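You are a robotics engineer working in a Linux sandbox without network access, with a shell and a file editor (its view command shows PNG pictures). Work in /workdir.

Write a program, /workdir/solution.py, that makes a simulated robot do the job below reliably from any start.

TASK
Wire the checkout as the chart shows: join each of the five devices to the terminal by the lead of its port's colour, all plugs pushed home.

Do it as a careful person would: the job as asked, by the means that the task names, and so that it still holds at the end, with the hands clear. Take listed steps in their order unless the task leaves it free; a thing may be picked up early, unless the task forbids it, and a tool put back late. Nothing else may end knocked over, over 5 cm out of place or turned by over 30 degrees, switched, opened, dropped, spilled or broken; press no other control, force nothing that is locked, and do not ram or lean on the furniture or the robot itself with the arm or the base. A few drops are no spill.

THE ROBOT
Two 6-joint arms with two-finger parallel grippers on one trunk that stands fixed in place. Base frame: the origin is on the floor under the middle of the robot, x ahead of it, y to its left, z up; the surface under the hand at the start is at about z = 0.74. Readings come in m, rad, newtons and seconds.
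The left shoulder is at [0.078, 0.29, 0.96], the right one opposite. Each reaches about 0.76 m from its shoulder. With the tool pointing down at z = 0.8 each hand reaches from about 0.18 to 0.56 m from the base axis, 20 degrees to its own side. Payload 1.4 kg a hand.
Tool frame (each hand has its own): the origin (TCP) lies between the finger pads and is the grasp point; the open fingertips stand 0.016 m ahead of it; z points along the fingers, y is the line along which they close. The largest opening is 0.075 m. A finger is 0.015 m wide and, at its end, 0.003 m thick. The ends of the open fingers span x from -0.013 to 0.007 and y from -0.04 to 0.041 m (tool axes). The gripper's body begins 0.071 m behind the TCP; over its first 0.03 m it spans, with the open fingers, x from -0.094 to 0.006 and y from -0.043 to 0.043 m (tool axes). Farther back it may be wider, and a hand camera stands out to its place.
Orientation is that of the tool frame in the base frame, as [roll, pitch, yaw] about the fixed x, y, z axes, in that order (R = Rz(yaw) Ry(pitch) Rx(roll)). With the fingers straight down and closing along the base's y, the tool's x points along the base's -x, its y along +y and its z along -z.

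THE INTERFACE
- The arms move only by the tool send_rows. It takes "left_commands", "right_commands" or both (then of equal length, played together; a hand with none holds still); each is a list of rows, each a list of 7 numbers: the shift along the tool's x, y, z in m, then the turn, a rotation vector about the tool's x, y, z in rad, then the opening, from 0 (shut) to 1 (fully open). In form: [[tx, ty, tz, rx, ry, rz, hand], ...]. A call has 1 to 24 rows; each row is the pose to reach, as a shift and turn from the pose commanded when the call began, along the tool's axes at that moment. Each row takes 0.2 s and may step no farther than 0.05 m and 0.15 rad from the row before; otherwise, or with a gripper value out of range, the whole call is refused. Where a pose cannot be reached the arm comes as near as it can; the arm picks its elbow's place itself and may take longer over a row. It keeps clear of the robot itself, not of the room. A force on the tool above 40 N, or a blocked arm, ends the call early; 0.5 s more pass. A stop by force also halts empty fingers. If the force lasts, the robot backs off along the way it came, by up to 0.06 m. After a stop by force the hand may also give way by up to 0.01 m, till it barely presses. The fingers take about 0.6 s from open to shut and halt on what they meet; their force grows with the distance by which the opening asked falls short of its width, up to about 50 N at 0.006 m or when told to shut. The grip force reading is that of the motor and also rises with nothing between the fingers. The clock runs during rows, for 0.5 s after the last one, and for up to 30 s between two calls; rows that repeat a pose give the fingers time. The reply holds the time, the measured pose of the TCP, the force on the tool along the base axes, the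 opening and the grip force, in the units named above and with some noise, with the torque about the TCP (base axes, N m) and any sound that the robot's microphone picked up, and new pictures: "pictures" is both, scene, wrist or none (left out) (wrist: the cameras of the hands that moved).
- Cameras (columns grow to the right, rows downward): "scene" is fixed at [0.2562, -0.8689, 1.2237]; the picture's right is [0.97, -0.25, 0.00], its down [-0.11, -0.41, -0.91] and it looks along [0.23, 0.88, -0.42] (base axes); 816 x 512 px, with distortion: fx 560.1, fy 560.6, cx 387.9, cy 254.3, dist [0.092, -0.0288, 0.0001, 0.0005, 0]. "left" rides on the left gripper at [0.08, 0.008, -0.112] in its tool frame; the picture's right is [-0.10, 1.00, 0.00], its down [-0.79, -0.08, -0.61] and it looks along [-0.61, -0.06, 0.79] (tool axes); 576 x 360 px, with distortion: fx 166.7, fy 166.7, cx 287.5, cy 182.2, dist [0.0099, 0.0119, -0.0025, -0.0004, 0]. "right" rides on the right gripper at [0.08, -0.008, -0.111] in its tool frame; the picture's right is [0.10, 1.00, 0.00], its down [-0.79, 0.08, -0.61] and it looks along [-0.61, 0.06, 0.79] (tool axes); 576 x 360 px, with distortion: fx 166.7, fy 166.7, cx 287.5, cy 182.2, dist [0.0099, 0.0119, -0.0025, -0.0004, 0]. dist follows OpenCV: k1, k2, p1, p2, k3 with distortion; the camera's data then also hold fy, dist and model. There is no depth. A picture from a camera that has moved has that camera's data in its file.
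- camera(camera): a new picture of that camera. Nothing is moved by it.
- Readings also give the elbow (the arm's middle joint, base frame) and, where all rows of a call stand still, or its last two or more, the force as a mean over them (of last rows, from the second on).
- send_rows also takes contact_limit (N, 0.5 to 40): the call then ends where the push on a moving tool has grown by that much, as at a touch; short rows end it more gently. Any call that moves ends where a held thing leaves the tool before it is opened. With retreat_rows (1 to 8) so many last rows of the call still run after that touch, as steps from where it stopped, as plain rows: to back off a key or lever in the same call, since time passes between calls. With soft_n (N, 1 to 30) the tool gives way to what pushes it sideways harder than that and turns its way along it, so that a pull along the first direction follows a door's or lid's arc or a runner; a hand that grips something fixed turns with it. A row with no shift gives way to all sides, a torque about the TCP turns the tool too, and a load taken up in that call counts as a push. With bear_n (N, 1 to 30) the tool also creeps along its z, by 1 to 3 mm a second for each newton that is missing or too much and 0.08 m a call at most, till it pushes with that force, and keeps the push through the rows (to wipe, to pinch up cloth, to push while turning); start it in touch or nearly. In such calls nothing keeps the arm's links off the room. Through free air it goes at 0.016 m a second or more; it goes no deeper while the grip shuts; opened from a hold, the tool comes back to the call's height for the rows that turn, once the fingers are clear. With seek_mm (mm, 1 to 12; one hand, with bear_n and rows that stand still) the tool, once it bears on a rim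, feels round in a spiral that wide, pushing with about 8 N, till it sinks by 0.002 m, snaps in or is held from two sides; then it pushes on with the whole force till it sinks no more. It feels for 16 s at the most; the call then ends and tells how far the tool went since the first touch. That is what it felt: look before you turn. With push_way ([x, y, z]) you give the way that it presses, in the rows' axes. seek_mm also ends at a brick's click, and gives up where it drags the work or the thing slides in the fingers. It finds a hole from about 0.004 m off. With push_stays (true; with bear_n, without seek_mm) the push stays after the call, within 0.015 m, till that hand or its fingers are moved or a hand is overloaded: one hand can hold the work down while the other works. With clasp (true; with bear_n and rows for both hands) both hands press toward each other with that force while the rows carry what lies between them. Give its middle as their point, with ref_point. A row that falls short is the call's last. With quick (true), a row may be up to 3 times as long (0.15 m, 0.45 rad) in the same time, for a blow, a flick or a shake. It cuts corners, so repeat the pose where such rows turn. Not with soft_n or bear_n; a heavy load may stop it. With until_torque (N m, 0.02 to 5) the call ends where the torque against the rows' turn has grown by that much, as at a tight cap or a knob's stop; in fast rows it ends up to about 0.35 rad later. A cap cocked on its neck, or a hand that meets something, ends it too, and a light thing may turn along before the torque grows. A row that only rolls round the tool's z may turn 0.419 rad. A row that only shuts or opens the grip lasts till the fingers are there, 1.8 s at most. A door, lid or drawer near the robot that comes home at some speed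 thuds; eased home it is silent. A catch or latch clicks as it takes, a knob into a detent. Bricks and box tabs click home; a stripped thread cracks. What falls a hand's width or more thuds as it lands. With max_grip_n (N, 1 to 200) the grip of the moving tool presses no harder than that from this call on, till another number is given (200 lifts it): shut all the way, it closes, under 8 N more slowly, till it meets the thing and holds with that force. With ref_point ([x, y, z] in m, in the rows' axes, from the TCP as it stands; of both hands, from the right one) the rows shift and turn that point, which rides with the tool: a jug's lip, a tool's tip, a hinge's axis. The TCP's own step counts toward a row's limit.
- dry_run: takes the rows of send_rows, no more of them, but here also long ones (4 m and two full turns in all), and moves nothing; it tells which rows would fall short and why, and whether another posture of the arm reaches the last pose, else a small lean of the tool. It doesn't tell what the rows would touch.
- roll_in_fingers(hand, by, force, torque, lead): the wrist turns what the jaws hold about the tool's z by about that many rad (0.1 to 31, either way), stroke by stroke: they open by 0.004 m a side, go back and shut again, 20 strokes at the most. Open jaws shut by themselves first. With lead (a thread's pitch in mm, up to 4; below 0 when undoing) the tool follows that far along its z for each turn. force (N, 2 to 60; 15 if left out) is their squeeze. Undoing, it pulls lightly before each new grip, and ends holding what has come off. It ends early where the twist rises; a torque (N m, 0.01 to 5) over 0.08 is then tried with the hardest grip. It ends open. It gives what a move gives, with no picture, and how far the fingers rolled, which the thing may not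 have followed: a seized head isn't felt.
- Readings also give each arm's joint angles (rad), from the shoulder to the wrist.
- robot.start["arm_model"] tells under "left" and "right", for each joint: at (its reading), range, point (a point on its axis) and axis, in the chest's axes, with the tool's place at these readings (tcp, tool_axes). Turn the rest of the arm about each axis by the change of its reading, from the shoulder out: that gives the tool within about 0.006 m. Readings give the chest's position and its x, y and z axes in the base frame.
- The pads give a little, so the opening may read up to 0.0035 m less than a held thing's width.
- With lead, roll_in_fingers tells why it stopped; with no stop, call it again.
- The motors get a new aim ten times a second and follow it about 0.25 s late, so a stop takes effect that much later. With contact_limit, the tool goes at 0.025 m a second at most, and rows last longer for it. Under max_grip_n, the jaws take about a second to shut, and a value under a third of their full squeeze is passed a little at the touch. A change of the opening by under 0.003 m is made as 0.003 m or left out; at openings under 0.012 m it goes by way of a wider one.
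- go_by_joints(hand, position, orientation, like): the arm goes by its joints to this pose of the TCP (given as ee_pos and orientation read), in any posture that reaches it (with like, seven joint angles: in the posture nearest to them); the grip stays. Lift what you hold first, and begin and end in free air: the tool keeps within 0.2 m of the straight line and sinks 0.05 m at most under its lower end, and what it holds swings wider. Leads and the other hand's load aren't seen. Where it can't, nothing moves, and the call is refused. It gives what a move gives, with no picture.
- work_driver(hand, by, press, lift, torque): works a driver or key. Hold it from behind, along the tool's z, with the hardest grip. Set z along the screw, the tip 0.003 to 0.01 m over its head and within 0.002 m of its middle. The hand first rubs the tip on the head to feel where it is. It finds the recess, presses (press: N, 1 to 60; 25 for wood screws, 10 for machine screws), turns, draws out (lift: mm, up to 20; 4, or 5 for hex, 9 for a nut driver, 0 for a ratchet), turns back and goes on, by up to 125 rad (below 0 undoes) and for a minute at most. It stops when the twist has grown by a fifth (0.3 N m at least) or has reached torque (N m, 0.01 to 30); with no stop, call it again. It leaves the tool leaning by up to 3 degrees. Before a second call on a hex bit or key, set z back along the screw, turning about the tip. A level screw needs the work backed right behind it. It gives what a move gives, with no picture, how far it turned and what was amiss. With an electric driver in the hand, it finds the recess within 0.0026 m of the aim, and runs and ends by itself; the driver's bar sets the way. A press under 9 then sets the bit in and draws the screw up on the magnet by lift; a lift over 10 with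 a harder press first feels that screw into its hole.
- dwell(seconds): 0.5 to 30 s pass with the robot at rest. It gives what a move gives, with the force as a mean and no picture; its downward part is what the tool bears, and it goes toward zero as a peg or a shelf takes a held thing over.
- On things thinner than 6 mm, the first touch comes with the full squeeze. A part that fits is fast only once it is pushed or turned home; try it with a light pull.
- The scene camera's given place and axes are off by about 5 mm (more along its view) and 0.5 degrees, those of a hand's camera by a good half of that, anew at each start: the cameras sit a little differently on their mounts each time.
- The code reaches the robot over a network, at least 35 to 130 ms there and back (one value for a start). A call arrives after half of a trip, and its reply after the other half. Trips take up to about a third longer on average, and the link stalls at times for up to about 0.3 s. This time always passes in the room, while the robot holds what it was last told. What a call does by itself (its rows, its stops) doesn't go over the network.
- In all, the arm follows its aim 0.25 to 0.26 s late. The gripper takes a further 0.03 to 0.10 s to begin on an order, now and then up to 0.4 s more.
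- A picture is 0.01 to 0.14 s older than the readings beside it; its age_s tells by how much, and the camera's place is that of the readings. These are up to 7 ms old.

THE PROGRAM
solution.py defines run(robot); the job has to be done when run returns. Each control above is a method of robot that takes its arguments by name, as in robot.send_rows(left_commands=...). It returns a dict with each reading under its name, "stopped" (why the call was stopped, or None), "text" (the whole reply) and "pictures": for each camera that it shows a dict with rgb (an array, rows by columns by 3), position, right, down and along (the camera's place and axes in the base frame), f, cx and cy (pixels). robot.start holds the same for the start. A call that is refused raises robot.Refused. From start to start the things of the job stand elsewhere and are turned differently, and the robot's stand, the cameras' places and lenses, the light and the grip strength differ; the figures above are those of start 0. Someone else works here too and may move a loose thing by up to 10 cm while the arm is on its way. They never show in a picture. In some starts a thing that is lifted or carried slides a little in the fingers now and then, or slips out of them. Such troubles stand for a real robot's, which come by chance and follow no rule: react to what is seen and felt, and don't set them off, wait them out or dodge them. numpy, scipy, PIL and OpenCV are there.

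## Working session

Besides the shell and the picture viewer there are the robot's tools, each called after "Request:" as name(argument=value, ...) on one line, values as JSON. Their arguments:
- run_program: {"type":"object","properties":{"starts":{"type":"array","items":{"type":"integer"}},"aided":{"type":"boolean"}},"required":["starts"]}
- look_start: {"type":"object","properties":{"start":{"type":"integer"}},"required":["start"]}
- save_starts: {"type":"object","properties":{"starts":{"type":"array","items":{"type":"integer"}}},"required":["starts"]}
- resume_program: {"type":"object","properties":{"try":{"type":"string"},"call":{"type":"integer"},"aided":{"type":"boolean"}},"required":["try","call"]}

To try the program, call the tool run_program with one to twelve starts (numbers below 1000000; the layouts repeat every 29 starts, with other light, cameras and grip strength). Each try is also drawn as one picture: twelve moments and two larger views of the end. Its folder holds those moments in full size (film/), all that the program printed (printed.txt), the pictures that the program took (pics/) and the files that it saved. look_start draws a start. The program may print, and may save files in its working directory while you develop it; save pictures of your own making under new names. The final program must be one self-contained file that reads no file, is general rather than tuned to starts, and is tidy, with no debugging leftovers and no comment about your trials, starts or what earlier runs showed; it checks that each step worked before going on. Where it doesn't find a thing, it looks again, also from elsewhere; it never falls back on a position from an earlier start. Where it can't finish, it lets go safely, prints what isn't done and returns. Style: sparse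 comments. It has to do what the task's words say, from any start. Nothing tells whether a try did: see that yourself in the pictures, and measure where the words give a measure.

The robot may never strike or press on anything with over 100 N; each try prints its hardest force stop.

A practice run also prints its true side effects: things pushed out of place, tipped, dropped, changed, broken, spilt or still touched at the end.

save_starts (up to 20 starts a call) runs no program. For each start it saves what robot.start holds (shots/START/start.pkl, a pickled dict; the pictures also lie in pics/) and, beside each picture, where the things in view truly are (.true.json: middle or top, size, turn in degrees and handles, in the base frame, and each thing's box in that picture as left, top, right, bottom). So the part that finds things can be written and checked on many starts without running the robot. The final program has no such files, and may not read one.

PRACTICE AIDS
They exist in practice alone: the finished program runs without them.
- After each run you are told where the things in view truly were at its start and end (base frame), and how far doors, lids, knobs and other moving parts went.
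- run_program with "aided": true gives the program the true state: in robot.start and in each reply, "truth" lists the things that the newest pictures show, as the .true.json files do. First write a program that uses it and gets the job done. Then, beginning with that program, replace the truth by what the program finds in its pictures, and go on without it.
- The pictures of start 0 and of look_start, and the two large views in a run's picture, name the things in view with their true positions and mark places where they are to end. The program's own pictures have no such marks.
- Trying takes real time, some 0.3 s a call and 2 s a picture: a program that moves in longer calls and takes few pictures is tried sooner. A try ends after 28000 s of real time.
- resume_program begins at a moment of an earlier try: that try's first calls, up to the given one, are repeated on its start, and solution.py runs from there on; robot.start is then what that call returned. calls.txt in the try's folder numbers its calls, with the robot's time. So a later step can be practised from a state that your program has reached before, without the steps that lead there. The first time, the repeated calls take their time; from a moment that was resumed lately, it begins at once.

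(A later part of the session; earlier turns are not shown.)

View /workdir/start0/pics/000_scene.png

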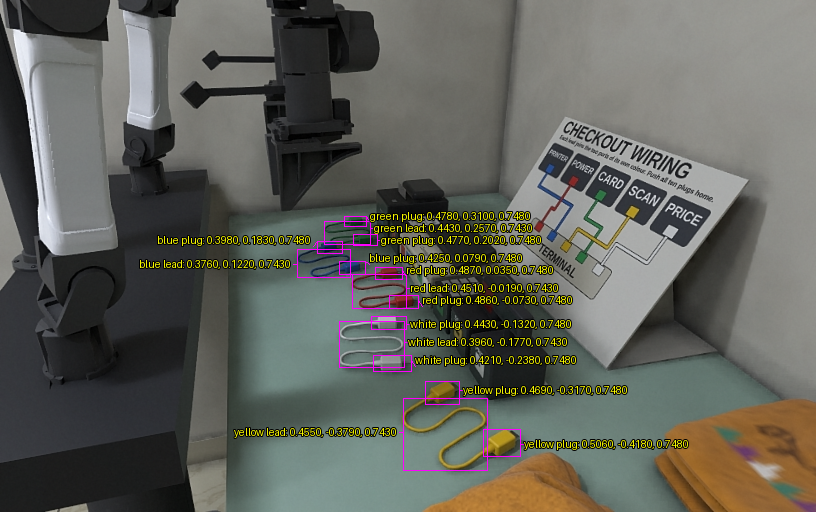

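```bash
cd /workdir && ls runs/012_start0 runs/012_start0/pics | head -130; grep -v ' lean ' runs/012_start0/printed.txt | head -150; cat dev/sheet.py dev/plot.py
```

```text
runs/012_start0:
calls.txt
film
film.png
log.pkl
pics
printed.txt
solution.py

runs/012_start0/pics:
000_left.json
000_left.png
000_right.json
000_right.png
000_scene.json
000_scene.png
003_left.json
003_left.png
006_left.json
006_left.png
008_left.json
008_left.png
012_left.json
012_left.png
017_right.json
017_right.png
019_right.json
019_right.png
023_right.json
023_right.png
025_right.json
025_right.png
028_right.json
028_right.png
030_right.json
030_right.png
035_left.json
035_left.png
038_left.json
038_left.png
043_right.json
043_right.png
046_right.json
046_right.png
051_left.json
051_left.png
053_left.json
053_left.png
062_left.json
062_left.png
067_left.json
067_left.png
071_left.json
071_left.png
074_left.json
074_left.png
079_left.json
079_left.png
089_left.json
089_left.png
104_left.json
104_left.png
106_scene.json
106_scene.png
108_left.json
108_left.png
114_left.json
114_left.png
115_scene.json
115_scene.png
117_left.json
117_left.png
123_left.json
123_left.png
124_scene.json
124_scene.png
126_left.json
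126_left.png
132_left.json
132_left.png
133_scene.json
133_scene.png
135_left.json
135_left.png
138_left.json
138_left.png
144_left.json
144_left.png
147_left.json
147_left.png
151_left.json
151_left.png
155_left.json
155_left.png
201_left.json
201_left.png
205_left.json
205_left.png
220_left.json
220_left.png
236_left.json
236_left.png
237_scene.json
237_scene.png
239_left.json
239_left.png
241_left.json
241_left.png
245_left.json
245_left.png
248_left.json
248_left.png
252_left.json
252_left.png
256_left.json
256_left.png
294_left.json
294_left.png
298_left.json
298_left.png
311_left.json
311_left.png
324_left.json
324_left.png
325_scene.json
325_scene.png
327_left.json
327_left.png
332_left.json
332_left.png
5 look left 12 [ 0.1  0.   0.1  0.2 -0.2 -0.4]
7 look left 13 [-0.  -0.3 -0.1  0.1  0.4  0.1]
10 look left 13 [-0.2 -0.1  0.   0.1  0.   0.7]
14 look right 14 [ 0.   0.  -0.   0.   0.3 -0.2]
16 look right 16 [ 0.2 -0.1 -0.1 -0.1 -0.9  0.3]
19 look right 13 [ 0.   0.   0.1  0.1 -0.9  0.5]
21 look right 9 [-0.   0.1  0.3  0.3 -0.7  1.1]
23 look right 14 [-0.  -0.1  0.3  0.1 -2.8  0.3]
25 look right 14 [ 0.1 -0.5 -0.2  0.2  0.6 -1.2]
29 look left 16 [ 0.  -0.5 -0.4 -0.3 -0.5 -0.5]
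31 look left 7 [ 0.2 -0.3 -0.2 -0.3 -3.2  0.9]
ports [('red', np.float64(0.1426)), ('red', np.float64(0.0715)), ('blue', np.float64(0.0355)), ('blue', np.float64(0.2448)), ('green', np.float64(-0.1458)), ('green', np.float64(-0.0366)), ('yellow', np.float64(-0.0006)), ('yellow', np.float64(-0.2262)), ('white', np.float64(-0.0725)), ('white', np.float64(-0.3064))] -0.013667257636532494 0.5182462491660716
35 look right 12 [ 0.1  0.1  0.5  0.6 -1.  -0. ]
35 plugs r:(-75 39 -175) b: g: y:(-421 17 21),(-319 54 19) w:(-133 83 -14),(-239 104 -11)
37 look right 8 [ 0.2 -0.2 -0.5 -0.3  0.4 -0.8]
37 plugs r:(-75 39 -3),(34 38 -177) b:(184 128 16),(78 101 17) g:(202 47 2) y:(-320 55 22),(-421 17 21) w:(-135 83 -12),(-241 105 -11)
41 look left 15 [ 0.2 -0.3 -0.7 -0.6 -2.3  0.8]
41 plugs r:(34 37 -2),(-75 39 -3) b:(78 101 15),(183 127 14) g:(201 46 -4),(309 46 3) y:(-320 55 22),(-421 17 21) w:(-135 83 -12),(-241 105 -11)
==== red left 0.6780082506957621
43 look left 17 [-0.1  0.1 -0.  -0.   1.3 -1. ]
51 look left 10 [-0.7  0.4  0.4 -0.1  0.7 -0.1]
51 low [0.482  0.0286 0.7478] -1.1 0.9
55 look left 9 [-0.6 -0.3 -0.4 -0.4  0.8 -0.8]
55 shut [1.4 1.2 0.2] 0.0171
55 hold moved [ 0. -0.  0.] [ 0. -0.  0.] tip [ 0. -0.  0.] score 0.68 from tcp [  7.9  -1.1 -10.1] pitch -0.5
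58 look left 13 [ 0.3 -0.   0.1  0.1 -0.7  0. ]
58 check moved [0.2 0.4 0.1] [0.1 1.  0. ] tip [ 0.2  0.4 -0.3] score 0.60 from tcp [ 8.3 -0.8 -9.9] pitch -1.8
60   step [-24.5   1.1  -5.6] [0.1 0.3 0.1]
61 look left 12 [-0.2 -0.8  0.2  0.1 -1.1 -0.4]
61   step [-24.3   1.5  -5.2] [0.1 0.2 0.1]
62   step [-12.   -0.6   2.7] [-0.1 -0.3  0.1]
63   step [-9.1 -0.5 -1. ] [ 0.1  0.1 -0.2]
64   step [-5.7  0.  -0.2] [ 0.2  0.1 -0.2]
65 look left 13 [-0.1 -0.7  0.   0.2 -0.8 -0.5]
65   step [-5.7  0.2 -0.1] [ 0.1  0.1 -0.1]
66   step [-5.3 -0.  -0.9] [ 0.1  0.2 -0.2]
67   step [-2.9  0.1  0.3] [ 0.  -0.1 -0.1]
74 look left 11 [ 1.2 -0.5  1.3  1.8 -3.1 -2. ]
74   step [ 4.1  0.4 -0.5] [ 0.1 -0.1  0.1]
  STOPPED 82 stopped in row 1 (left hand): the arm was blocked; the commanded pose is now the measured one
TROUBLE the left arm was stopped: stopped in row 1 (left hand): the arm was blocked; the commanded pose is now the measured one
87 look left 14 [ 0.2 -0.5 -0.7 -0.   0.7  0.2]
87 plugs r:(17 79 -19),(34 37 -2) b:(184 127 15),(79 101 16) g:(311 45 1),(203 46 0) y:(-320 55 22),(-421 16 21) w:(-132 83 -12),(-241 104 -11)
==== red left 0.6780082506957621
90 look left 14 [-0.1 -0.1 -0.2 -0.2  0.8 -0.7]
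TROUBLE the red plug is no longer where it was seen
95 look left 13 [ 0.  -0.1 -0.3 -0.2  0.2  0.8]
95 plugs r:(17 79 -18),(34 37 -2) b:(185 127 15),(79 101 15) g:(311 45 0),(203 46 2) y:(-320 55 22),(-421 16 21) w:(-132 83 -12),(-241 104 -11)
==== red left 0.6780082506957621
98 look left 15 [ 0.2  0.3 -0.5 -0.7  1.8 -0.4]
TROUBLE the red plug is no longer where it was seen
103 look left 12 [-0.2 -0.   0.1  0.1  0.3  0.5]
103 plugs r:(17 79 -19),(34 37 -2) b:(79 101 15),(185 127 15) g:(311 45 2),(203 46 1) y:(-320 54 22),(-421 16 21) w:(-132 83 -12),(-241 104 -11)
==== red left 0.6780082506957621
106 look left 15 [ 0.   0.3 -0.1 -0.3  0.9 -0.5]
TROUBLE the red plug is no longer where it was seen
111 look left 13 [ 0.   0.1 -0.1 -0.3 -0.   1.3]
111 plugs r:(17 79 -18),(34 37 -2) b:(184 127 16),(79 101 15) g:(311 46 0),(203 46 3) y:(-320 54 22),(-421 16 21) w:(-132 83 -11),(-241 104 -11)
==== blue left 0.6186089795961884
114 look left 10 [ 0.4  0.   0.1  0.1 -2.3 -0.6]
117 look left 10 [-0.  -0.1 -0.1 -0.2 -0.7  0.5]
117 low [0.3937 0.1798 0.7478] 13.5 0.92
122 look left 9 [-0.3 -0.1  0.1 -0.1  1.   0.4]
122 shut [-1.5  2.4 -1.8] 0.0173
122 hold moved [0. 0. 0.] [ 0.  0. -0.] tip [0. 0. 0.] score 0.79 from tcp [10.2 -1.2 -8.1] pitch -0.0
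125 look left 11 [ 0.3 -0.2 -0.5 -0.5 -0.8  1.7]
125 check moved [-0.  -0.1 -0.3] [-0.   0.6  0. ] tip [-0.  -0.1 -0.7] score 0.74 from tcp [10.3 -1.3 -8.2] pitch 0.0
127   step [-22.8   0.7  -2.6] [ 0.1  0.3 -0.3]
128 look left 11 [ 0.5 -0.5 -0.7 -0.7 -1.8  1.2]
128   step [-22.6   0.4  -2.5] [ 0.1  0.3 -0.4]
129   step [-15.7  -0.5  -1.6] [ 0.  -0.1 -0.3]
130   step [-7.4 -2.   1. ] [-0.  -0.2 -0.3]
131   step [-6.  -0.6  0.6] [-0.  -0.1 -0.1]
132 look left 9 [ 0.1 -0.4 -0.6 -0.6 -1.6  1.4]
132   step [-5.8 -0.4  0.6] [-0.1 -0.2 -0.1]
133   step [-4.4 -0.6 -0.1] [-0.1  0.1 -0.1]
134   step [-3.4  0.6  0.7] [-0.   0.1  0.1]
135   step [-1.8  0.7 -0.5] [-0.   0.1  0.1]
136   step [-1.7  0.8 -0.3] [-0.   0.2  0.2]
137   step [-1.6  0.8 -0.3] [-0.   0.2  0.2]
138   step [-1.5  1.  -0.3] [0.1 0.1 0.2]
139   step [-1.6  0.7 -0.3] [0.  0.1 0.1]
140   step [-1.4  0.5 -0.2] [-0.1  0.1  0.1]
173   step [-19.9  -0.7  -1.2] [ 0.2 -0.   0.1]
174 look left 10 [-0.2 -0.3 -0.6 -0.7 -1.1  1.6]
174   step [-19.6  -0.5  -1. ] [ 0.2 -0.1  0.2]
175   step [-14.2   0.3  -0.1] [0.2 0.  0.1]
176   step [-9.7  0.5 -1.5] [-0.4  0.1 -0.2]
177   step [-5.4 -0.1  0.3] [-0.4  0.  -0.2]
178 look left 9 [-0.1 -0.3 -0.6 -0.7 -1.1  1.4]
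178   step [-5.3 -0.1  0.4] [-0.4 -0.  -0.2]
179   step [-4.5  0.  -0.3] [-0.3  0.4 -0.1]
180   step [-3.2  1.4 -0.9] [0.1 0.4 0.1]
181   step [-3.1  1.9 -0.7] [0.2 0.3 0.2]
182   step [-0.5  1.4  0.8] [ 0.1 -0.   0.2]
183   step [-0.5  1.2  0.8] [ 0.2 -0.   0.2]
184   step [1.3 0.6 2. ] [ 0.  -0.6  0.1]
185   step [1.  0.3 1.6] [ 0.  -0.5  0.1]
186   step [-0.1  0.3  0.9] [ 0.1 -0.2 -0.1]
192 look left 8 [ 0.4  0.1  0.6  0.5 -2.2 -1. ]
192   step [ 4.1 -0.7  1.1] [ 0.1 -0.2 -0.1]
  STOPPED 201 stopped in row 1 (left hand): the arm was blocked; the commanded pose is now the measured one
TROUBLE the left arm was stopped: stopped in row 1 (left hand): the arm was blocked; the commanded pose is now the measured one
206 look left 14 [-0.4 -0.   0.  -0.   1.   1.1]
206 plugs r:(16 76 -34),(34 37 -2) b:(243 30 -2),(105 100 -38) g:(309 48 -13),(215 83 -9) y:(-320 54 22),(-421 16 21) w:(-132 83 -11),(-241 104 -11)
==== blue left 0.8494120787337199
209 look left 13 [-0.1 -0.6 -0.4  0.  -0.8  0.9]
211 look left 10 [ 0.1 -0.2 -0.6 -0.6  1.5  2.3]
211 low [0.4901 0.236  0.7478] -5.0 0.86
215 look left 10 [-0.3 -0.3 -0.8 -0.9  1.2  1.8]
215 shut [ 0.5 -0.1 -1.1] 0.0173
215 hold moved [ 0. -0.  0.] [-0. -0.  0.] tip [ 0. -0.  0.] score 0.77 from tcp [ 9.6 -1.  -8.3] pitch -1.6
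218 look left 11 [ 0.1 -0.  -0.1 -0.2  0.1  0.9]
218 check moved [-0.1 -0.1  0.1] [ 0.   1.4 -0. ] tip [-0.1 -0.1 -0.6] score 0.83 from tcp [ 9.7 -1.1 -8. ] pitch -1.8
220   step [-28.8   1.3  -7.9] [0.1 1.2 0.3]
221 look left 10 [-0.2 -0.1 -0.2 -0.3  0.3  1. ]
221   step [-28.5   1.3  -7.7] [0.1 1.2 0.3]
222   step [-8.  -2.1  5.6] [-0.3 -1.3  0.3]
223   step [-9.6 -1.5  0. ] [ 0.2 -0.3 -0. ]
224   step [-5.4 -2.3 -0.5] [ 0.3  0.2 -0.2]
225 look left 9 [-0.1 -0.3 -0.7 -0.7  0.1  0.9]
225   step [-4.9 -2.3 -0.1] [ 0.3  0.1 -0.2]
226   step [-3.  -0.4 -0.1] [ 0.3  0.1 -0.1]
227   step [-2.6  0.5 -0. ] [ 0.1  0.1 -0. ]
260   step [-19.4  -0.6  -0.2] [-0.2  0.   0.2]
261 look left 11 [-0.1 -0.1 -0.2 -0.3 -0.2  0.5]
261   step [-19.2   0.1  -0.2] [-0.2  0.1  0.1]
262   step [-15.3  -0.2  -1. ] [ 0.1  0.2 -0.3]
263   step [-9.3 -0.2  0.5] [ 0.  -0.2 -0.1]
264   step [-5.7 -0.5  0.2] [ 0.1 -0.  -0.1]
265 look left 9 [-0.  -0.2 -0.3 -0.4 -1.2  0.4]
265   step [-5.5 -1.   0.4] [ 0.  -0.1 -0.2]
266   step [-4.4 -0.8 -0. ] [ 0.1 -0.1 -0.1]
267   step [-2.6 -0.2  0.5] [ 0.1 -0.1  0. ]
268   step [-2.6  0.5 -1. ] [0.1 0.1 0.1]
269   step [-1.7  0.5 -0.1] [0.1 0.1 0.1]
277 look left 8 [ 0.4  0.1  0.8  0.7 -3.5 -1.7]
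277   step [ 7.6 -0.6 -0.1] [-0.2 -0.4 -0.1]
  STOPPED 284 stopped in row 1 (left hand): the arm was blocked; the commanded pose is now the measured one
TROUBLE the left arm was stopped: stopped in row 1 (left hand): the arm was blocked; the commanded pose is now the measured one
289 look left 15 [-0.4  0.1 -0.1 -0.3  1.5  1.2]
289 plugs r:(16 76 -34),(34 37 -2) b:(121 134 -60),(243 31 -2) g:(291 95 -40),(215 167 -19) y:(-320 54 22),(-421 16 21) w:(-132 83 -11),(-241 104 -11)
==== blue left 0.8485394102230139
292 look left 12 [ 0.2 -0.1 -0.1 -0.   0.6  1.3]
TROUBLE the blue plug is no longer where it was seen
297 look left 13 [-0.2  0.  -0.2 -0.3  0.8  1.4]
297 plugs r:(16 76 -34),(34 37 -2) b:(121 133 -60),(243 31 -2) g:(291 95 -39),(215 167 -19) y:(-320 54 22),(-421 16 21) w:(-132 83 -11),(-241 104 -11)
==== blue left 0.8483625111474827
300 look left 11 [ 0.5 -0.2 -0.2 -0.2 -1.2  0.8]
TROUBLE the blue plug is no longer where it was seen
import sys, cv2, numpy as np
# sheet.py out cols scale [crop x0,y0,x1,y1] files...
out, cols, sc = sys.argv[1], int(sys.argv[2]), float(sys.argv[3])
fs = sys.argv[4:]; crop = None
if fs[0].count(',') == 3: crop = list(map(int, fs[0].split(','))); fs = fs[1:]
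ims = []
for f in fs:
    im = cv2.imread(f)
    if crop: im = im[crop[1]:crop[3], crop[0]:crop[2]]
    im = cv2.resize(im, None, fx=sc, fy=sc, interpolation=cv2.INTER_CUBIC if sc > 1 else cv2.INTER_AREA)
    if ims and im.shape != ims[0].shape: im = cv2.resize(im, ims[0].shape[1::-1])
    cv2.putText(im, f.split('/')[-1][:-4], (4, 14), 0, 0.5, (0, 255, 255), 1); ims.append(im)
while len(ims) % cols: ims.append(ims[0] * 0)
cv2.imwrite(out, np.vstack([np.hstack(ims[i:i + cols]) for i in range(0, len(ims), cols)]))
import numpy as np, cv2
def panel(series,title='',w=520,h=260,xy=False):
    im=np.full((h,w,3),255,np.uint8)
    S=[(np.asarray(s[0],float),np.asarray(s[1],float)) if xy else (np.arange(len(s)),np.asarray(s,float)) for s in series]
    X=np.concatenate([s[0] for s in S]); Y=np.concatenate([s[1] for s in S])
    x0,x1,y0,y1=X.min(),X.max()+1e-9,Y.min(),Y.max()+1e-9
    P=lambda x,y:np.c_[50+(x-x0)/(x1-x0)*(w-60),h-20-(y-y0)/(y1-y0)*(h-40)].astype(np.int32)
    for t in np.linspace(y0,y1,5):
        p=P(np.array([x0,x1]),np.array([t,t])); cv2.polylines(im,[p],False,(220,220,220)); cv2.putText(im,f'{t:.3g}',(0,int(p[0,1])+4),0,0.38,(0,0,0))
    cv2.putText(im,f'{title}  x:{x0:.3g}..{x1:.3g}',(55,13),0,0.42,(0,0,0))
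    for (x,y),c in zip(S,[(200,0,0),(0,0,220),(0,150,0),(150,0,150),(0,150,200),(0,0,0)]*5):
        p=P(x,y); cv2.polylines(im,[p],False,c,1,cv2.LINE_AA)
        for q in p: cv2.circle(im,tuple(q),2,c,-1)
    return im
def grid(ps,cols,f='tmp/a.png'):
    while len(ps)%cols: ps.append(ps[0]*0)
    cv2.imwrite(f,np.vstack([np.hstack(ps[i:i+cols]) for i in range(0,len(ps),cols)]))
```

```bash
cd /workdir && grep -v ' lean ' runs/012_start0/printed.txt | sed -n 150,300p | grep -v ' step '; ls runs/012_start0/pics | grep png | tail -60 | tr '\n' ' '
```

```text
TROUBLE the blue plug is no longer where it was seen
305 look left 14 [-0.2  0.1  0.  -0.1  1.5  0.9]
305 plugs r:(16 76 -34),(34 37 -2) b:(121 133 -61),(243 31 -2) g:(291 95 -40),(215 166 -18) y:(-320 54 22),(-421 16 21) w:(-132 83 -11),(-241 104 -11)
==== white right 0.6966777012002844
310 look right 12 [ 0.2 -0.3  0.3  0.6 -0.7  1.2]
313 look right 9 [-0.1 -0.1 -0.2 -0.3 -0.4  0.8]
313 low [ 0.4341 -0.1372  0.7478] -12.5 0.8
317 look right 8 [ 0.2 -0.3 -0.6 -0.6 -0.9  1. ]
317 shut [0.3 1.3 1.2] 0.0167
317 hold moved [-0. -0. -0.] [-0. -0.  0.] tip [-0. -0. -0.] score 0.59 from tcp [  8.8   3.3 -11.1] pitch -0.2
320 look right 14 [0.2 0.4 0.2 0.1 0.5 0.4]
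320 check moved [ 0.  -0.   1.3] [-0.1  0.2 -0.1] tip [ 0.  -0.1  1.2] score 0.55 from tcp [ 8.9  3.3 -9.8] pitch 1.1
323 look right 12 [-0.3  0.5  0.  -0.2  0.8 -0.3]
327 look right 11 [ 0.1 -0.4 -0.5 -0.3  0.2 -0.1]
338 look right 11 [ 1.2  0.2  1.   1.4 -0.9 -0.7]
347 look right 10 [ 2.4  0.5  3.1  3.9 -4.  -2.2]
349 look right 11 [ 0.2 -1.2 -2.  -1.2  2.5 -0.8]
354 look right 8 [-0.1 -0.4 -0.5 -0.5 -2.2  1.5]
354 plugs r:(17 76 -30),(35 37 -2) b:(123 133 -62),(244 31 -2) g:(292 95 -40),(215 166 -18) y:(-317 55 19),(-420 15 21) w:(-209 93 -44)
==== white right 0.8724595969789101
357 look right 3 [ 0.3 -0.2  0.4  0.7 -1.5 -0.7]
359 look right 1 [-0.1 -0.1 -0.1 -0.1  0.4  0.3]
359 low [ 0.4239 -0.2168  0.7478] -45.3 0.76
364 look right 1 [ 0.   0.  -0.  -0.  -0.1 -0.1]
364 shut [-2.9 -2.8 -1.6] 0.0171
364 hold moved [-0.  0. -0.] [-0. -0.  0.] tip [-0.  0. -0.] score 0.57 from tcp [10.5  2.2 -7.4] pitch -0.2
367 look right 9 [-0.4  0.1  0.6  0.3 -1.   2.6]
367 check moved [-0.3  0.7 -0.3] [-0.1 -2.2 -0.2] tip [-0.3  0.6  0.8] score 0.61 from tcp [ 9.9  3.1 -8.2] pitch 1.7
370 look right 7 [-0.1  0.3  0.9  0.7 -1.3  1.1]
374 look right 6 [-0.2  0.1  0.5  0.4 -1.5  0.2]
385 look right 6 [ 0.1  0.9  2.   1.6 -0.5 -0.6]
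  STOPPED 394 stopped in row 1 (right hand): the arm was blocked; the commanded pose is now the measured one
394 look right 5 [-0.4  0.5  0.5  0.2  2.4  0.5]
396 look right 0 [0. 0. 0. 0. 0. 0.]
402 look right 3 [ 0.3 -0.2 -0.3  0.1 -3.7 -1.2]
402 plugs r:(16 77 -30),(33 38 -2) b:(122 134 -63),(242 31 -2) g:(290 95 -40),(214 167 -18) y:(-318 57 19),(-422 17 21) w:
==== yellow right 0.5586289029055167
405 look right 0 [0. 0. 0. 0. 0. 0.]
TROUBLE the yellow plug is no longer where it was seen
410 look right 5 [ 0.4 -0.3 -0.4  0.  -0.1 -1.2]
410 plugs r:(15 76 -29),(33 38 -2) b:(122 134 -61),(242 31 -2) g:(216 167 -26),(290 95 -40) y:(-322 79 27),(-318 57 19) w:
==== yellow right 0.5587379810859466
413 look right 3 [-0.5 -0.2 -1.1 -1.2  2.4  1.9]
415 look right 0 [0. 0. 0. 0. 0. 0.]
418 look right 0 [0. 0. 0. 0. 0. 0.]
418 low [ 0.4358 -0.3231  0.7478] 23.3 0.8
423 look right 0 [0. 0. 0. 0. 0. 0.]
423 shut [-3.5 -1.2 -2.6] 0.0171
423 hold moved [-0. -0.  0.] [-0. -0.  0.] tip [-0. -0.  0.] score 0.85 from tcp [12.8  3.1 -6.9] pitch 0.6
426 look right 7 [-0.2 -0.2 -1.2 -1.3  2.1 -2.9]
426 check moved [-0.1 -0.1  0.1] [-0.2  0.6 -0.2] tip [-0.1 -0.2 -0.1] score 0.83 from tcp [12.8  3.  -6.6] pitch 0.3
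429 look right 6 [-0.8 -0.2 -0.8 -0.7  3.2 -0.5]
433 look right 6 [-0.9 -0.1 -1.3 -1.8  1.4 -1.7]
444 look right 5 [ 0.8  0.7 -0.2 -0.5 -0.7 -2.6]
  STOPPED 453 stopped in row 1 (right hand): the arm was blocked; the commanded pose is now the measured one
TROUBLE the right arm was stopped: stopped in row 1 (right hand): the arm was blocked; the commanded pose is now the measured one
458 look right 7 [ 0.1 -0.  -0.2 -0.5 -1.3  0.4]
458 plugs r:(15 77 152),(34 37 -2) b:(121 134 -62),(243 31 -2) g:(215 167 -24),(291 95 -40) y:(-168 59 -16),(-322 79 27) w:
==== yellow right 0.5615221756189899
461 look right 8 [-0.2 -0.6  0.2  0.6 -1.5  1.6]
465 look right 5 [-0.1 -0.7  0.2  0.2 -1.   1.6]
465 low [ 0.4576 -0.1722  0.7478] -17.0 0.84
470 look right 5 [ 0.  -0.6 -0.1 -0.4 -2.3  1.6]
470 shut [-0.   1.4 -1. ] 0.0173
470 hold moved [0. 0. 0.] [ 0. -0. -0.] tip [0. 0. 0.] score 0.63 from tcp [ 9.9  2.7 -8.3] pitch 0.1
473 look right 9 [-0.3 -0.2 -0.8 -1.1  0.7 -0.1]
473 check moved [ 0.  -0.2  0.3] [ 0.1  0.8 -0.1] tip [ 0.  -0.2 -0.1] score 0.64 from tcp [10.1  2.6 -7.9] pitch -0.0
476 look right 6 [ 0.6 -1.2 -1.3 -0.1  1.8 -2.3]
480 look right 5 [ 1.9 -0.9 -1.1 -0.1 -2.5 -0.7]
522 look right 7 [-1.2  0.4 -1.  -1.8  1.1 -1.7]
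526 look right 6 [-1.1  0.  -0.7 -1.4  0.9 -1.2]
538 look right 6 [ 0.8  0.5  0.7  0.8 -1.2 -1.2]
548 look right 2 [ 0.8  1.6  1.6 -0.1 -5.9  2.6]
550 look right 6 [ 2.3 -0.4 -1.2 -0.1 -0.8 -3.1]
555 look right 5 [ 0.1  0.1  0.1 -0.  -0.5 -0.6]
555 plugs r:(23 120 -77),(34 37 -2) b:(121 134 -60),(243 31 -2) g:(215 167 -24),(291 95 -40) y:(43 65 48) w:
cpu 27.962146327
256_left.png 294_left.png 298_left.png 311_left.png 324_left.png 325_scene.png 327_left.png 332_left.png 333_scene.png 335_left.png 340_left.png 341_scene.png 345_right.png 348_right.png 352_right.png 355_right.png 359_right.png 363_right.png 374_right.png 384_right.png 386_right.png 391_right.png 392_scene.png 394_right.png 396_right.png 401_right.png 404_right.png 407_right.png 412_right.png 423_right.png 432_right.png 435_right.png 441_right.png 442_scene.png 444_right.png 449_right.png 450_scene.png 452_right.png 454_right.png 457_right.png 462_right.png 465_right.png 468_right.png 473_right.png 484_right.png 499_right.png 500_scene.png 502_right.png 506_right.png 511_right.png 514_right.png 517_right.png 521_right.png 565_right.png 569_right.png 581_right.png 591_right.png 594_right.png 599_right.png 600_scene.png 
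```

View /workdir/runs/012_start0/film.png

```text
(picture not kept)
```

```bash
cd /workdir && grep -E ' lean |look|STOP' runs/012_start0/printed.txt | awk '$1>=67 && $1<=83 || $1>=140 && $1<=202 || $1>=227 && $1<=284 || $1>=328 && $1<=350' | cut -c1-110
```

```text
68   lean [-1.2 -0.5  0.1] [ 0.  -0.2 -0.1] F 0.0 4.7 []
69   lean [1.2 0.5 0.7] [-0.3 -0.   0.1] F 0.0 4.1 []
70   lean [2.2 0.8 1.4] [-0.4 -0.3  0.1] F 1.5 4.3 []
71   lean [2.6 0.9 1.5] [-0.3 -0.3  0.2] F 3.0 7.8 []
72   lean [4.  0.7 0.2] [-0.1 -0.1  0.2] F 4.5 9.3 []
73   lean [5.5 0.8 0.3] [-0.  -0.3  0.3] F 6.0 9.6 []
74 look left 11 [ 1.2 -0.5  1.3  1.8 -3.1 -2. ]
75   lean [ 4.5  0.  -0.1] [ 0.  -0.1  0. ] F 7.5 6.2 []
76   lean [4.9 0.2 0.1] [ 0.  -0.1  0. ] F 9.0 13.5 []
77   lean [5.4 0.3 0.5] [ 0.1 -0.2  0. ] F 10.5 12.6 []
78   lean [7.1 0.3 0.6] [ 0.  -0.5  0.1] F 12.0 17.3 []
79   lean [7.6 0.3 1.1] [ 0.1 -0.5  0.2] F 13.5 18.0 []
80   lean [8.7 0.5 1.4] [ 0.1 -0.4  0.2] F 15.0 21.0 []
81   lean [9.3 0.8 1.7] [ 0.  -0.5  0.3] F 16.5 18.8 []
141   lean [-70.2  -4.2 -35. ] [-0.2 15.1 -2.1] F 0.0 -6.2 []
142   lean [-92.7  -6.4 -32.2] [-0.3 11.4 -2.8] F 0.0 -4.1 []
143   lean [-114.4   -1.8  -29.5] [ 0.2  9.6 -1.8] F 0.0 -4.1 []
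144   lean [-134.4    3.4  -26.2] [ 1.   8.3 -0.8] F 0.0 -5.3 []
145   lean [-131.3    1.   -10.7] [ 0.4  3.2 -0.2] F 0.0 -4.3 []
146   lean [-130.4    0.9   -3.6] [ 0.2  1.3 -0. ] F 0.0 -2.8 []
147   lean [-130.3   -0.    -1.8] [ 0.2  0.7 -0.2] F 0.0 -1.5 []
148   lean [-128.4   -0.8   -0.7] [ 0.   0.2 -0.1] F 0.0 0.3 []
149   lean [-128.4   -0.9   -0.6] [ 0.   0.2 -0.2] F 0.0 -1.0 []
150   lean [-128.3   -0.9   -0.4] [ 0.   0.2 -0.2] F 0.0 0.1 []
151   lean [-125.8   -0.4    0.9] [ 0.1 -0.3  0.1] F 0.0 1.0 []
152   lean [-124.2   -0.9    1.7] [ 0.  -0.7  0. ] F 0.0 4.4 []
153   lean [-120.3   -1.4    3.5] [-0.1 -1.   0.1] F 0.0 3.4 []
154   lean [-118.5   -1.     1.4] [ 0.  -0.6  0.2] F 0.0 3.6 []
155   lean [-117.9    0.5    0. ] [-0.1 -0.2  0.2] F 0.0 2.9 []
156   lean [-115.4   -0.1    1.1] [-0.3 -0.1  0.1] F 0.0 3.6 []
157   lean [-114.3   -0.2   -0. ] [-0.   0.1 -0.2] F 0.0 4.1 []
158   lean [-114.    0.   -1.] [ 0.   0.3 -0.2] F 0.0 4.4 []
159   lean [-112.7    0.    -1. ] [-0.1  0.2 -0.2] F 0.0 4.2 []
160   lean [-111.4    1.    -0.3] [0.1 0.1 0.1] F 0.0 1.4 []
161   lean [-108.9    0.4    0.3] [ 0.1 -0.2  0.2] F 0.0 3.3 []
162   lean [-107.3    0.2   -0.1] [ 0.1 -0.2  0.2] F 0.0 3.1 []
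163   lean [-105.2   -0.3    1.1] [ 0.  -0.3  0.1] F 0.0 3.3 []
164   lean [-103.3   -0.1   -0.5] [0.1 0.1 0. ] F 0.0 5.2 []
165   lean [-101.8   -0.1    0.5] [0.2 0.1 0.1] F 0.0 2.6 []
166   lean [-100.4   -0.7    0.4] [ 0.1 -0.1  0. ] F 0.0 2.9 []
167   lean [-98.9  -0.5   0.6] [-0.4  0.1 -0.3] F 0.0 2.4 []
168   lean [-98.7  -0.   -0.7] [-0.2  0.3 -0.3] F 0.0 4.4 []
169   lean [-98.1   0.5  -0.5] [-0.1  0.2 -0.1] F 0.0 3.3 []
170   lean [-96.3   0.   -0.1] [-0.2  0.1 -0.2] F 0.0 2.9 []
174 look left 10 [-0.2 -0.3 -0.6 -0.7 -1.1  1.6]
178 look left 9 [-0.1 -0.3 -0.6 -0.7 -1.1  1.4]
187   lean [-0.6  0.3 -0.9] [ 0.1  0.1 -0. ] F 0.0 3.8 []
188   lean [ 3.8 -0.3  1.2] [ 0.  -0.8  0. ] F 1.5 3.8 []
189   lean [ 4.2 -0.5  1.6] [ 0.  -0.7 -0. ] F 3.0 4.0 []
190   lean [ 4.7 -0.1  2. ] [ 0.2 -0.3  0.1] F 4.5 4.9 []
191   lean [ 5.  -0.4  2. ] [ 0.1 -0.3  0. ] F 6.0 9.5 []
192 look left 8 [ 0.4  0.1  0.6  0.5 -2.2 -1. ]
193   lean [ 4.6 -0.9  1.6] [ 0.  -0.3 -0.2] F 7.5 14.3 []
194   lean [ 5.  -0.8  2. ] [ 0.  -0.4 -0.1] F 9.0 9.0 []
195   lean [ 5.1 -0.9  1.9] [ 0.  -0.4 -0.1] F 10.5 15.1 []
196   lean [ 5.5 -0.9  2.1] [-0.  -0.4 -0. ] F 12.0 17.1 []
197   lean [ 6.3 -0.6  2.3] [ 0.  -0.3 -0. ] F 13.5 20.9 []
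198   lean [ 6.7 -0.4  2.5] [ 0.  -0.2  0. ] F 15.0 23.7 []
199   lean [ 7.1 -0.3  2.9] [-0.1 -0.3  0.1] F 16.5 26.4 []
200   lean [ 7.5 -0.2  2.9] [-0.1 -0.3  0.1] F 18.0 25.8 []
228   lean [-66.1  10.6 -34.1] [ 2.3 13.9 -0.4] F 0.0 -7.4 []
229   lean [-85.4   8.7 -31.7] [ 1.2 10.8 -0.2] F 0.0 -5.1 []
230   lean [-107.3    3.5  -29.7] [ 1.   9.2 -0.6] F 0.0 -7.0 []
231   lean [-128.2    2.9  -28.1] [ 0.9  8.5 -1.1] F 0.0 -5.5 []
232   lean [-149.3    3.8  -27. ] [ 1.3  8.4 -0.5] F 0.0 -4.1 []
233   lean [-149.6    1.2  -12.4] [ 0.4  3.9 -0.4] F 0.0 -3.6 []
234   lean [-148.1    0.2   -4.4] [ 0.3  1.6 -0.4] F 0.0 -3.4 []
235   lean [-146.7    0.2   -3. ] [ 0.3  0.5 -0.1] F 0.0 -3.4 []
236   lean [-145.2   -0.2   -0.4] [ 0.1  0.1 -0. ] F 0.0 -3.2 []
237   lean [-144.6   -0.5   -0. ] [ 0.  -0.2 -0.1] F 0.0 -3.5 []
238   lean [-144.6   -0.7   -0.1] [ 0.  -0.1 -0.1] F 0.0 1.2 []
239   lean [-142.6   -0.8    1. ] [-0.  -0.3 -0.1] F 0.0 2.5 []
240   lean [-140.4   -0.3    2.3] [-0.1 -0.6  0.1] F 0.0 4.1 []
241   lean [-137.8   -1.1    2.3] [-0.1 -0.4  0. ] F 0.0 3.7 []
242   lean [-136.4    0.1    1.8] [-0.1 -0.4  0.3] F 0.0 3.4 []
243   lean [-136.1    1.2   -0.3] [ 0. -0. -0.] F 0.0 3.0 []
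244   lean [-133.4    0.9    0.3] [ 0.  -0.1  0.2] F 0.0 2.8 []
245   lean [-131.6    0.2    0.9] [-0.  -0.2  0.1] F 0.0 3.6 []
246   lean [-130.7   -0.9    0.4] [-0.2  0.2 -0.2] F 0.0 2.5 []
247   lean [-129.7   -0.6   -0. ] [-0.2  0.3 -0.2] F 0.0 2.8 []
248   lean [-128.2   -0.7   -0.7] [-0.2  0.3 -0.1] F 0.0 2.8 []
249   lean [-127.1   -0.3   -0.8] [-0.   0.2 -0. ] F 0.0 2.1 []
250   lean [-126.3   -0.1   -1.2] [-0.   0.3  0. ] F 0.0 4.5 []
251   lean [-123.8   -0.4    0.1] [-0.  0.  0.] F 0.0 1.3 []
252   lean [-123.4   -0.4   -0.1] [ 0.1  0.  -0.2] F 0.0 4.7 []
253   lean [-121.7   -0.5    0.2] [ 0.1 -0.1 -0.1] F 0.0 3.4 []
254   lean [-118.8   -0.2    0.7] [ 0.1 -0.2 -0. ] F 0.0 2.7 []
255   lean [-117.     0.8    0.2] [ 0.1 -0.2  0. ] F 0.0 2.3 []
256   lean [-116.5    0.9    0.2] [ 0.1 -0.2  0.1] F 0.0 3.4 []
257   lean [-113.4    0.2    0.5] [ 0.1 -0.2  0.1] F 0.0 5.9 []
261 look left 11 [-0.1 -0.1 -0.2 -0.3 -0.2  0.5]
265 look left 9 [-0.  -0.2 -0.3 -0.4 -1.2  0.4]
270   lean [-0.3  0.5  0.3] [0.1 0.1 0.1] F 0.0 7.1 []
271   lean [0.6 0.6 0.1] [ 0.1 -0.   0.2] F 0.0 3.3 []
272   lean [3.2 0.2 0.3] [-0.2  0.1  0.1] F 0.0 4.1 []
273   lean [ 4.7 -0.1  1.4] [-0.2 -0.1  0.1] F 1.5 6.0 []
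274   lean [5.3 0.1 1.8] [-0.2 -0.3  0.1] F 3.0 4.4 []
275   lean [6.7 0.1 0.6] [-0.2 -0.4  0.1] F 4.5 7.8 []
276   lean [ 8.5 -0.2  0.6] [-0.2 -0.6  0.1] F 6.0 8.0 []
277 look left 8 [ 0.4  0.1  0.8  0.7 -3.5 -1.7]
278   lean [ 8.5 -0.7  0.4] [-0.2 -0.3 -0.1] F 7.5 11.5 []
279   lean [ 8.8 -0.7  0.9] [-0.2 -0.4 -0.1] F 9.0 11.2 []
280   lean [11.4 -0.8  1. ] [-0.2 -1.  -0.1] F 10.5 10.3 []
281   lean [12.5 -0.5  1.6] [-0.2 -0.9 -0.1] F 12.0 16.3 []
282   lean [13.3 -0.5  1.6] [-0.  -0.4 -0.1] F 13.5 16.9 []
283   lean [14.3 -0.5  2.1] [-0.  -0.5 -0.1] F 15.0 15.8 []
331   lean [0.1 0.2 0.3] [0.1 0.1 0.2] F 0.0 7.1 []
332   lean [ 0.8  0.4 -0.3] [-0.   0.2  0.1] F 0.0 4.7 []
333   lean [ 1.7  1.1 -0.2] [0.  0.2 0.2] F 0.0 3.8 []
334   lean [4.6 0.8 1.3] [ 0.2 -0.2 -0.1] F 1.5 6.2 []
335   lean [5.4 0.4 1.6] [ 0.  -0.5  0. ] F 3.0 1.2 []
336   lean [6.8 0.1 2.2] [ 0.1 -0.6 -0. ] F 4.5 5.1 []
337   lean [ 8.2 -0.3  2.1] [-0.  -0.4 -0.1] F 6.0 13.2 []
338 look right 11 [ 1.2  0.2  1.   1.4 -0.9 -0.7]
339   lean [ 7.2 -0.   1.2] [-0.1 -0.2  0. ] F 7.5 13.2 []
340   lean [11.1  0.2  1.8] [ 0.3 -0.9 -0.4] F 9.0 9.9 []
341   lean [11.9 -0.5  1.5] [ 0.1 -0.6 -0.4] F 10.5 10.3 []
342   lean [12.2 -0.4  1.9] [ 0.1 -0.4 -0.5] F 12.0 17.0 []
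343   lean [12.8 -0.4  2.3] [ 0.1 -0.6 -0.4] F 13.5 15.8 []
344   lean [14.3 -0.5  2.2] [ 0.  -0.8 -0.4] F 15.0 19.7 []
345   lean [18.8 -0.3  2.4] [ 0.1 -1.1 -0.4] F 16.5 22.2 ['heard: snap']
346   lean [18.8 -0.7  2.6] [ 0.  -0.9 -0.5] F 18.0 23.1 []
347 look right 10 [ 2.4  0.5  3.1  3.9 -4.  -2.2]
349 look right 11 [ 0.2 -1.2 -2.  -1.2  2.5 -0.8]
```

```bash
cd /workdir && cat runs/014_start0/printed.txt | cut -c1-200 | head -40; python3 - <<'E'
import pickle,numpy as np
L=pickle.load(open('runs/012_start0/log.pkl','rb'))
print(L['log'][0]['arm_model']['left'])
for r in L['log']:
    if r.get('stopped'): print(r['call'], r['text'][:900]); break
E
```

```text
['stopped', 'text', 't', 'left_ee_pos', 'left_orientation', 'left_force', 'left_wrist_torque', 'left_opening', 'left_gripper_force', 'left_joint angles', 'left_elbow', 'right_ee_pos', 'right_orientati
[-0.00069375 -0.00223109 -0.00501918 -0.02204018  0.00192026  0.00038835]
0 281.2 [ 5.5  0.1 -0.1] [-0.1 -0.3  0.2] [-20.1   0.9   0.5] lag 0.127 0.418 [-0.009 -0.032 -0.082 -0.302  0.035 -0.003] ['heard: snap', 'stops so far: 2']
1 281.9 [6.1 0.2 0.2] [-0.1 -0.1  0.2] [-27.    0.8   2. ] lag 0.144 0.481 [-0.01  -0.039 -0.084 -0.356  0.04  -0.001] ['stops so far: 2']
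2 283.2 [ 1.5 -0.6 -1.8] [ 0.2  1.8 -0.1] [-1.7 -0.4 -2.9] lag 0.000 0.000 [0. 0. 0. 0. 0. 0.] ['stops so far: 3', 'stopped in row 1 (left hand): the arm was blocked; the commanded pose is now the mea
[{'name': 'blue plug', 'centre': [0.511, 0.245, 0.775], 'size': [0.018, 0.016, 0.054], 'yaw': -90.0, 'tilt': 88, 'foot_top_z': [0.766, 0.783]}, {'name': 'blue plug', 'centre': [0.393, 0.119, 0.748], '
{'at': [0.49742, 0.1974, 0.0, 1.5413, 1.39679, 1.56416, 0.49375], 'range': [[-2.58309, 3.01942], [-1.53589, 2.05949], [0.0, 0.0], [0.03491, 3.05433], [-1.53589, 1.53589], [0.03491, 3.10669], [-2.05949, 2.05949]], 'point': [[0.06, 0.3, -0.0409], [0.0776, 0.2904, 0.0], [0.0776, 0.2904, 0.0], [0.1231, 0.2657, 0.2589], [0.3442, 0.1457, 0.2771], [0.3793, 0.1267, 0.2033], [0.3447, 0.1452, 0.1678]], 'axis': [[0.0, 0.0, -1.0], [0.4771, 0.8788, 0.0], [0.0, 0.0, 0.0], [0.4771, 0.8788, 0.0], [0.4771, 0.8788, 0.0], [0.8788, -0.4771, 0.006], [-0.0021, 0.0087, 1.0]], 'slides': [False, False, False, False, False, False, False], 'tcp': [0.3009, 0.1442, 0.0367], 'tool_axes': [[-1.0, 0.0036, -0.0022], [0.0037, 1.0, -0.0087], [0.0021, -0.0087, -1.0]]}
82 t: 98.9
left_ee_pos: [0.5056, 0.1404, 0.7868]
left_orientation: [-3.074, 0.651, -3.014]
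left_force: [-0.7, -0.3, -3.0]
left_wrist_torque: [0.09, 0.09, -0.03]
left_opening: 0.0171
left_gripper_force: 49.8
left_joint angles: [0.393, 0.639, 0.0, 1.89, -0.002, 1.815, 0.419]
left_elbow: [0.224, 0.2319, 1.1719]
right_ee_pos: [0.3459, -0.3516, 0.9803]
right_orientation: [3.068, 0.403, 2.874]
right_force: [0.0, -0.2, -0.3]
right_wrist_torque: [-0.02, 0.02, -0.01]
right_opening: 0.0
right_gripper_force: 38.3
right_joint angles: [-0.215, -0.138, 0.0, 1.962, 0.911, 1.518, 0.047]
right_elbow: [0.0441, -0.2971, 1.222]
left joints allow a turn about the tool's z of: [2.443, -1.571]
chest position: [0.0003, 0.0, 0.96]
chest axes: [[1.0, -0.0001, -0.0001], [0.0001, 1.0, 0.0], [0.0001, 0.0, 1.0]]
heard: snap
stops so far: 1
stopped in row 1 (left hand): the arm was blocked; the commanded pose is now the 
```

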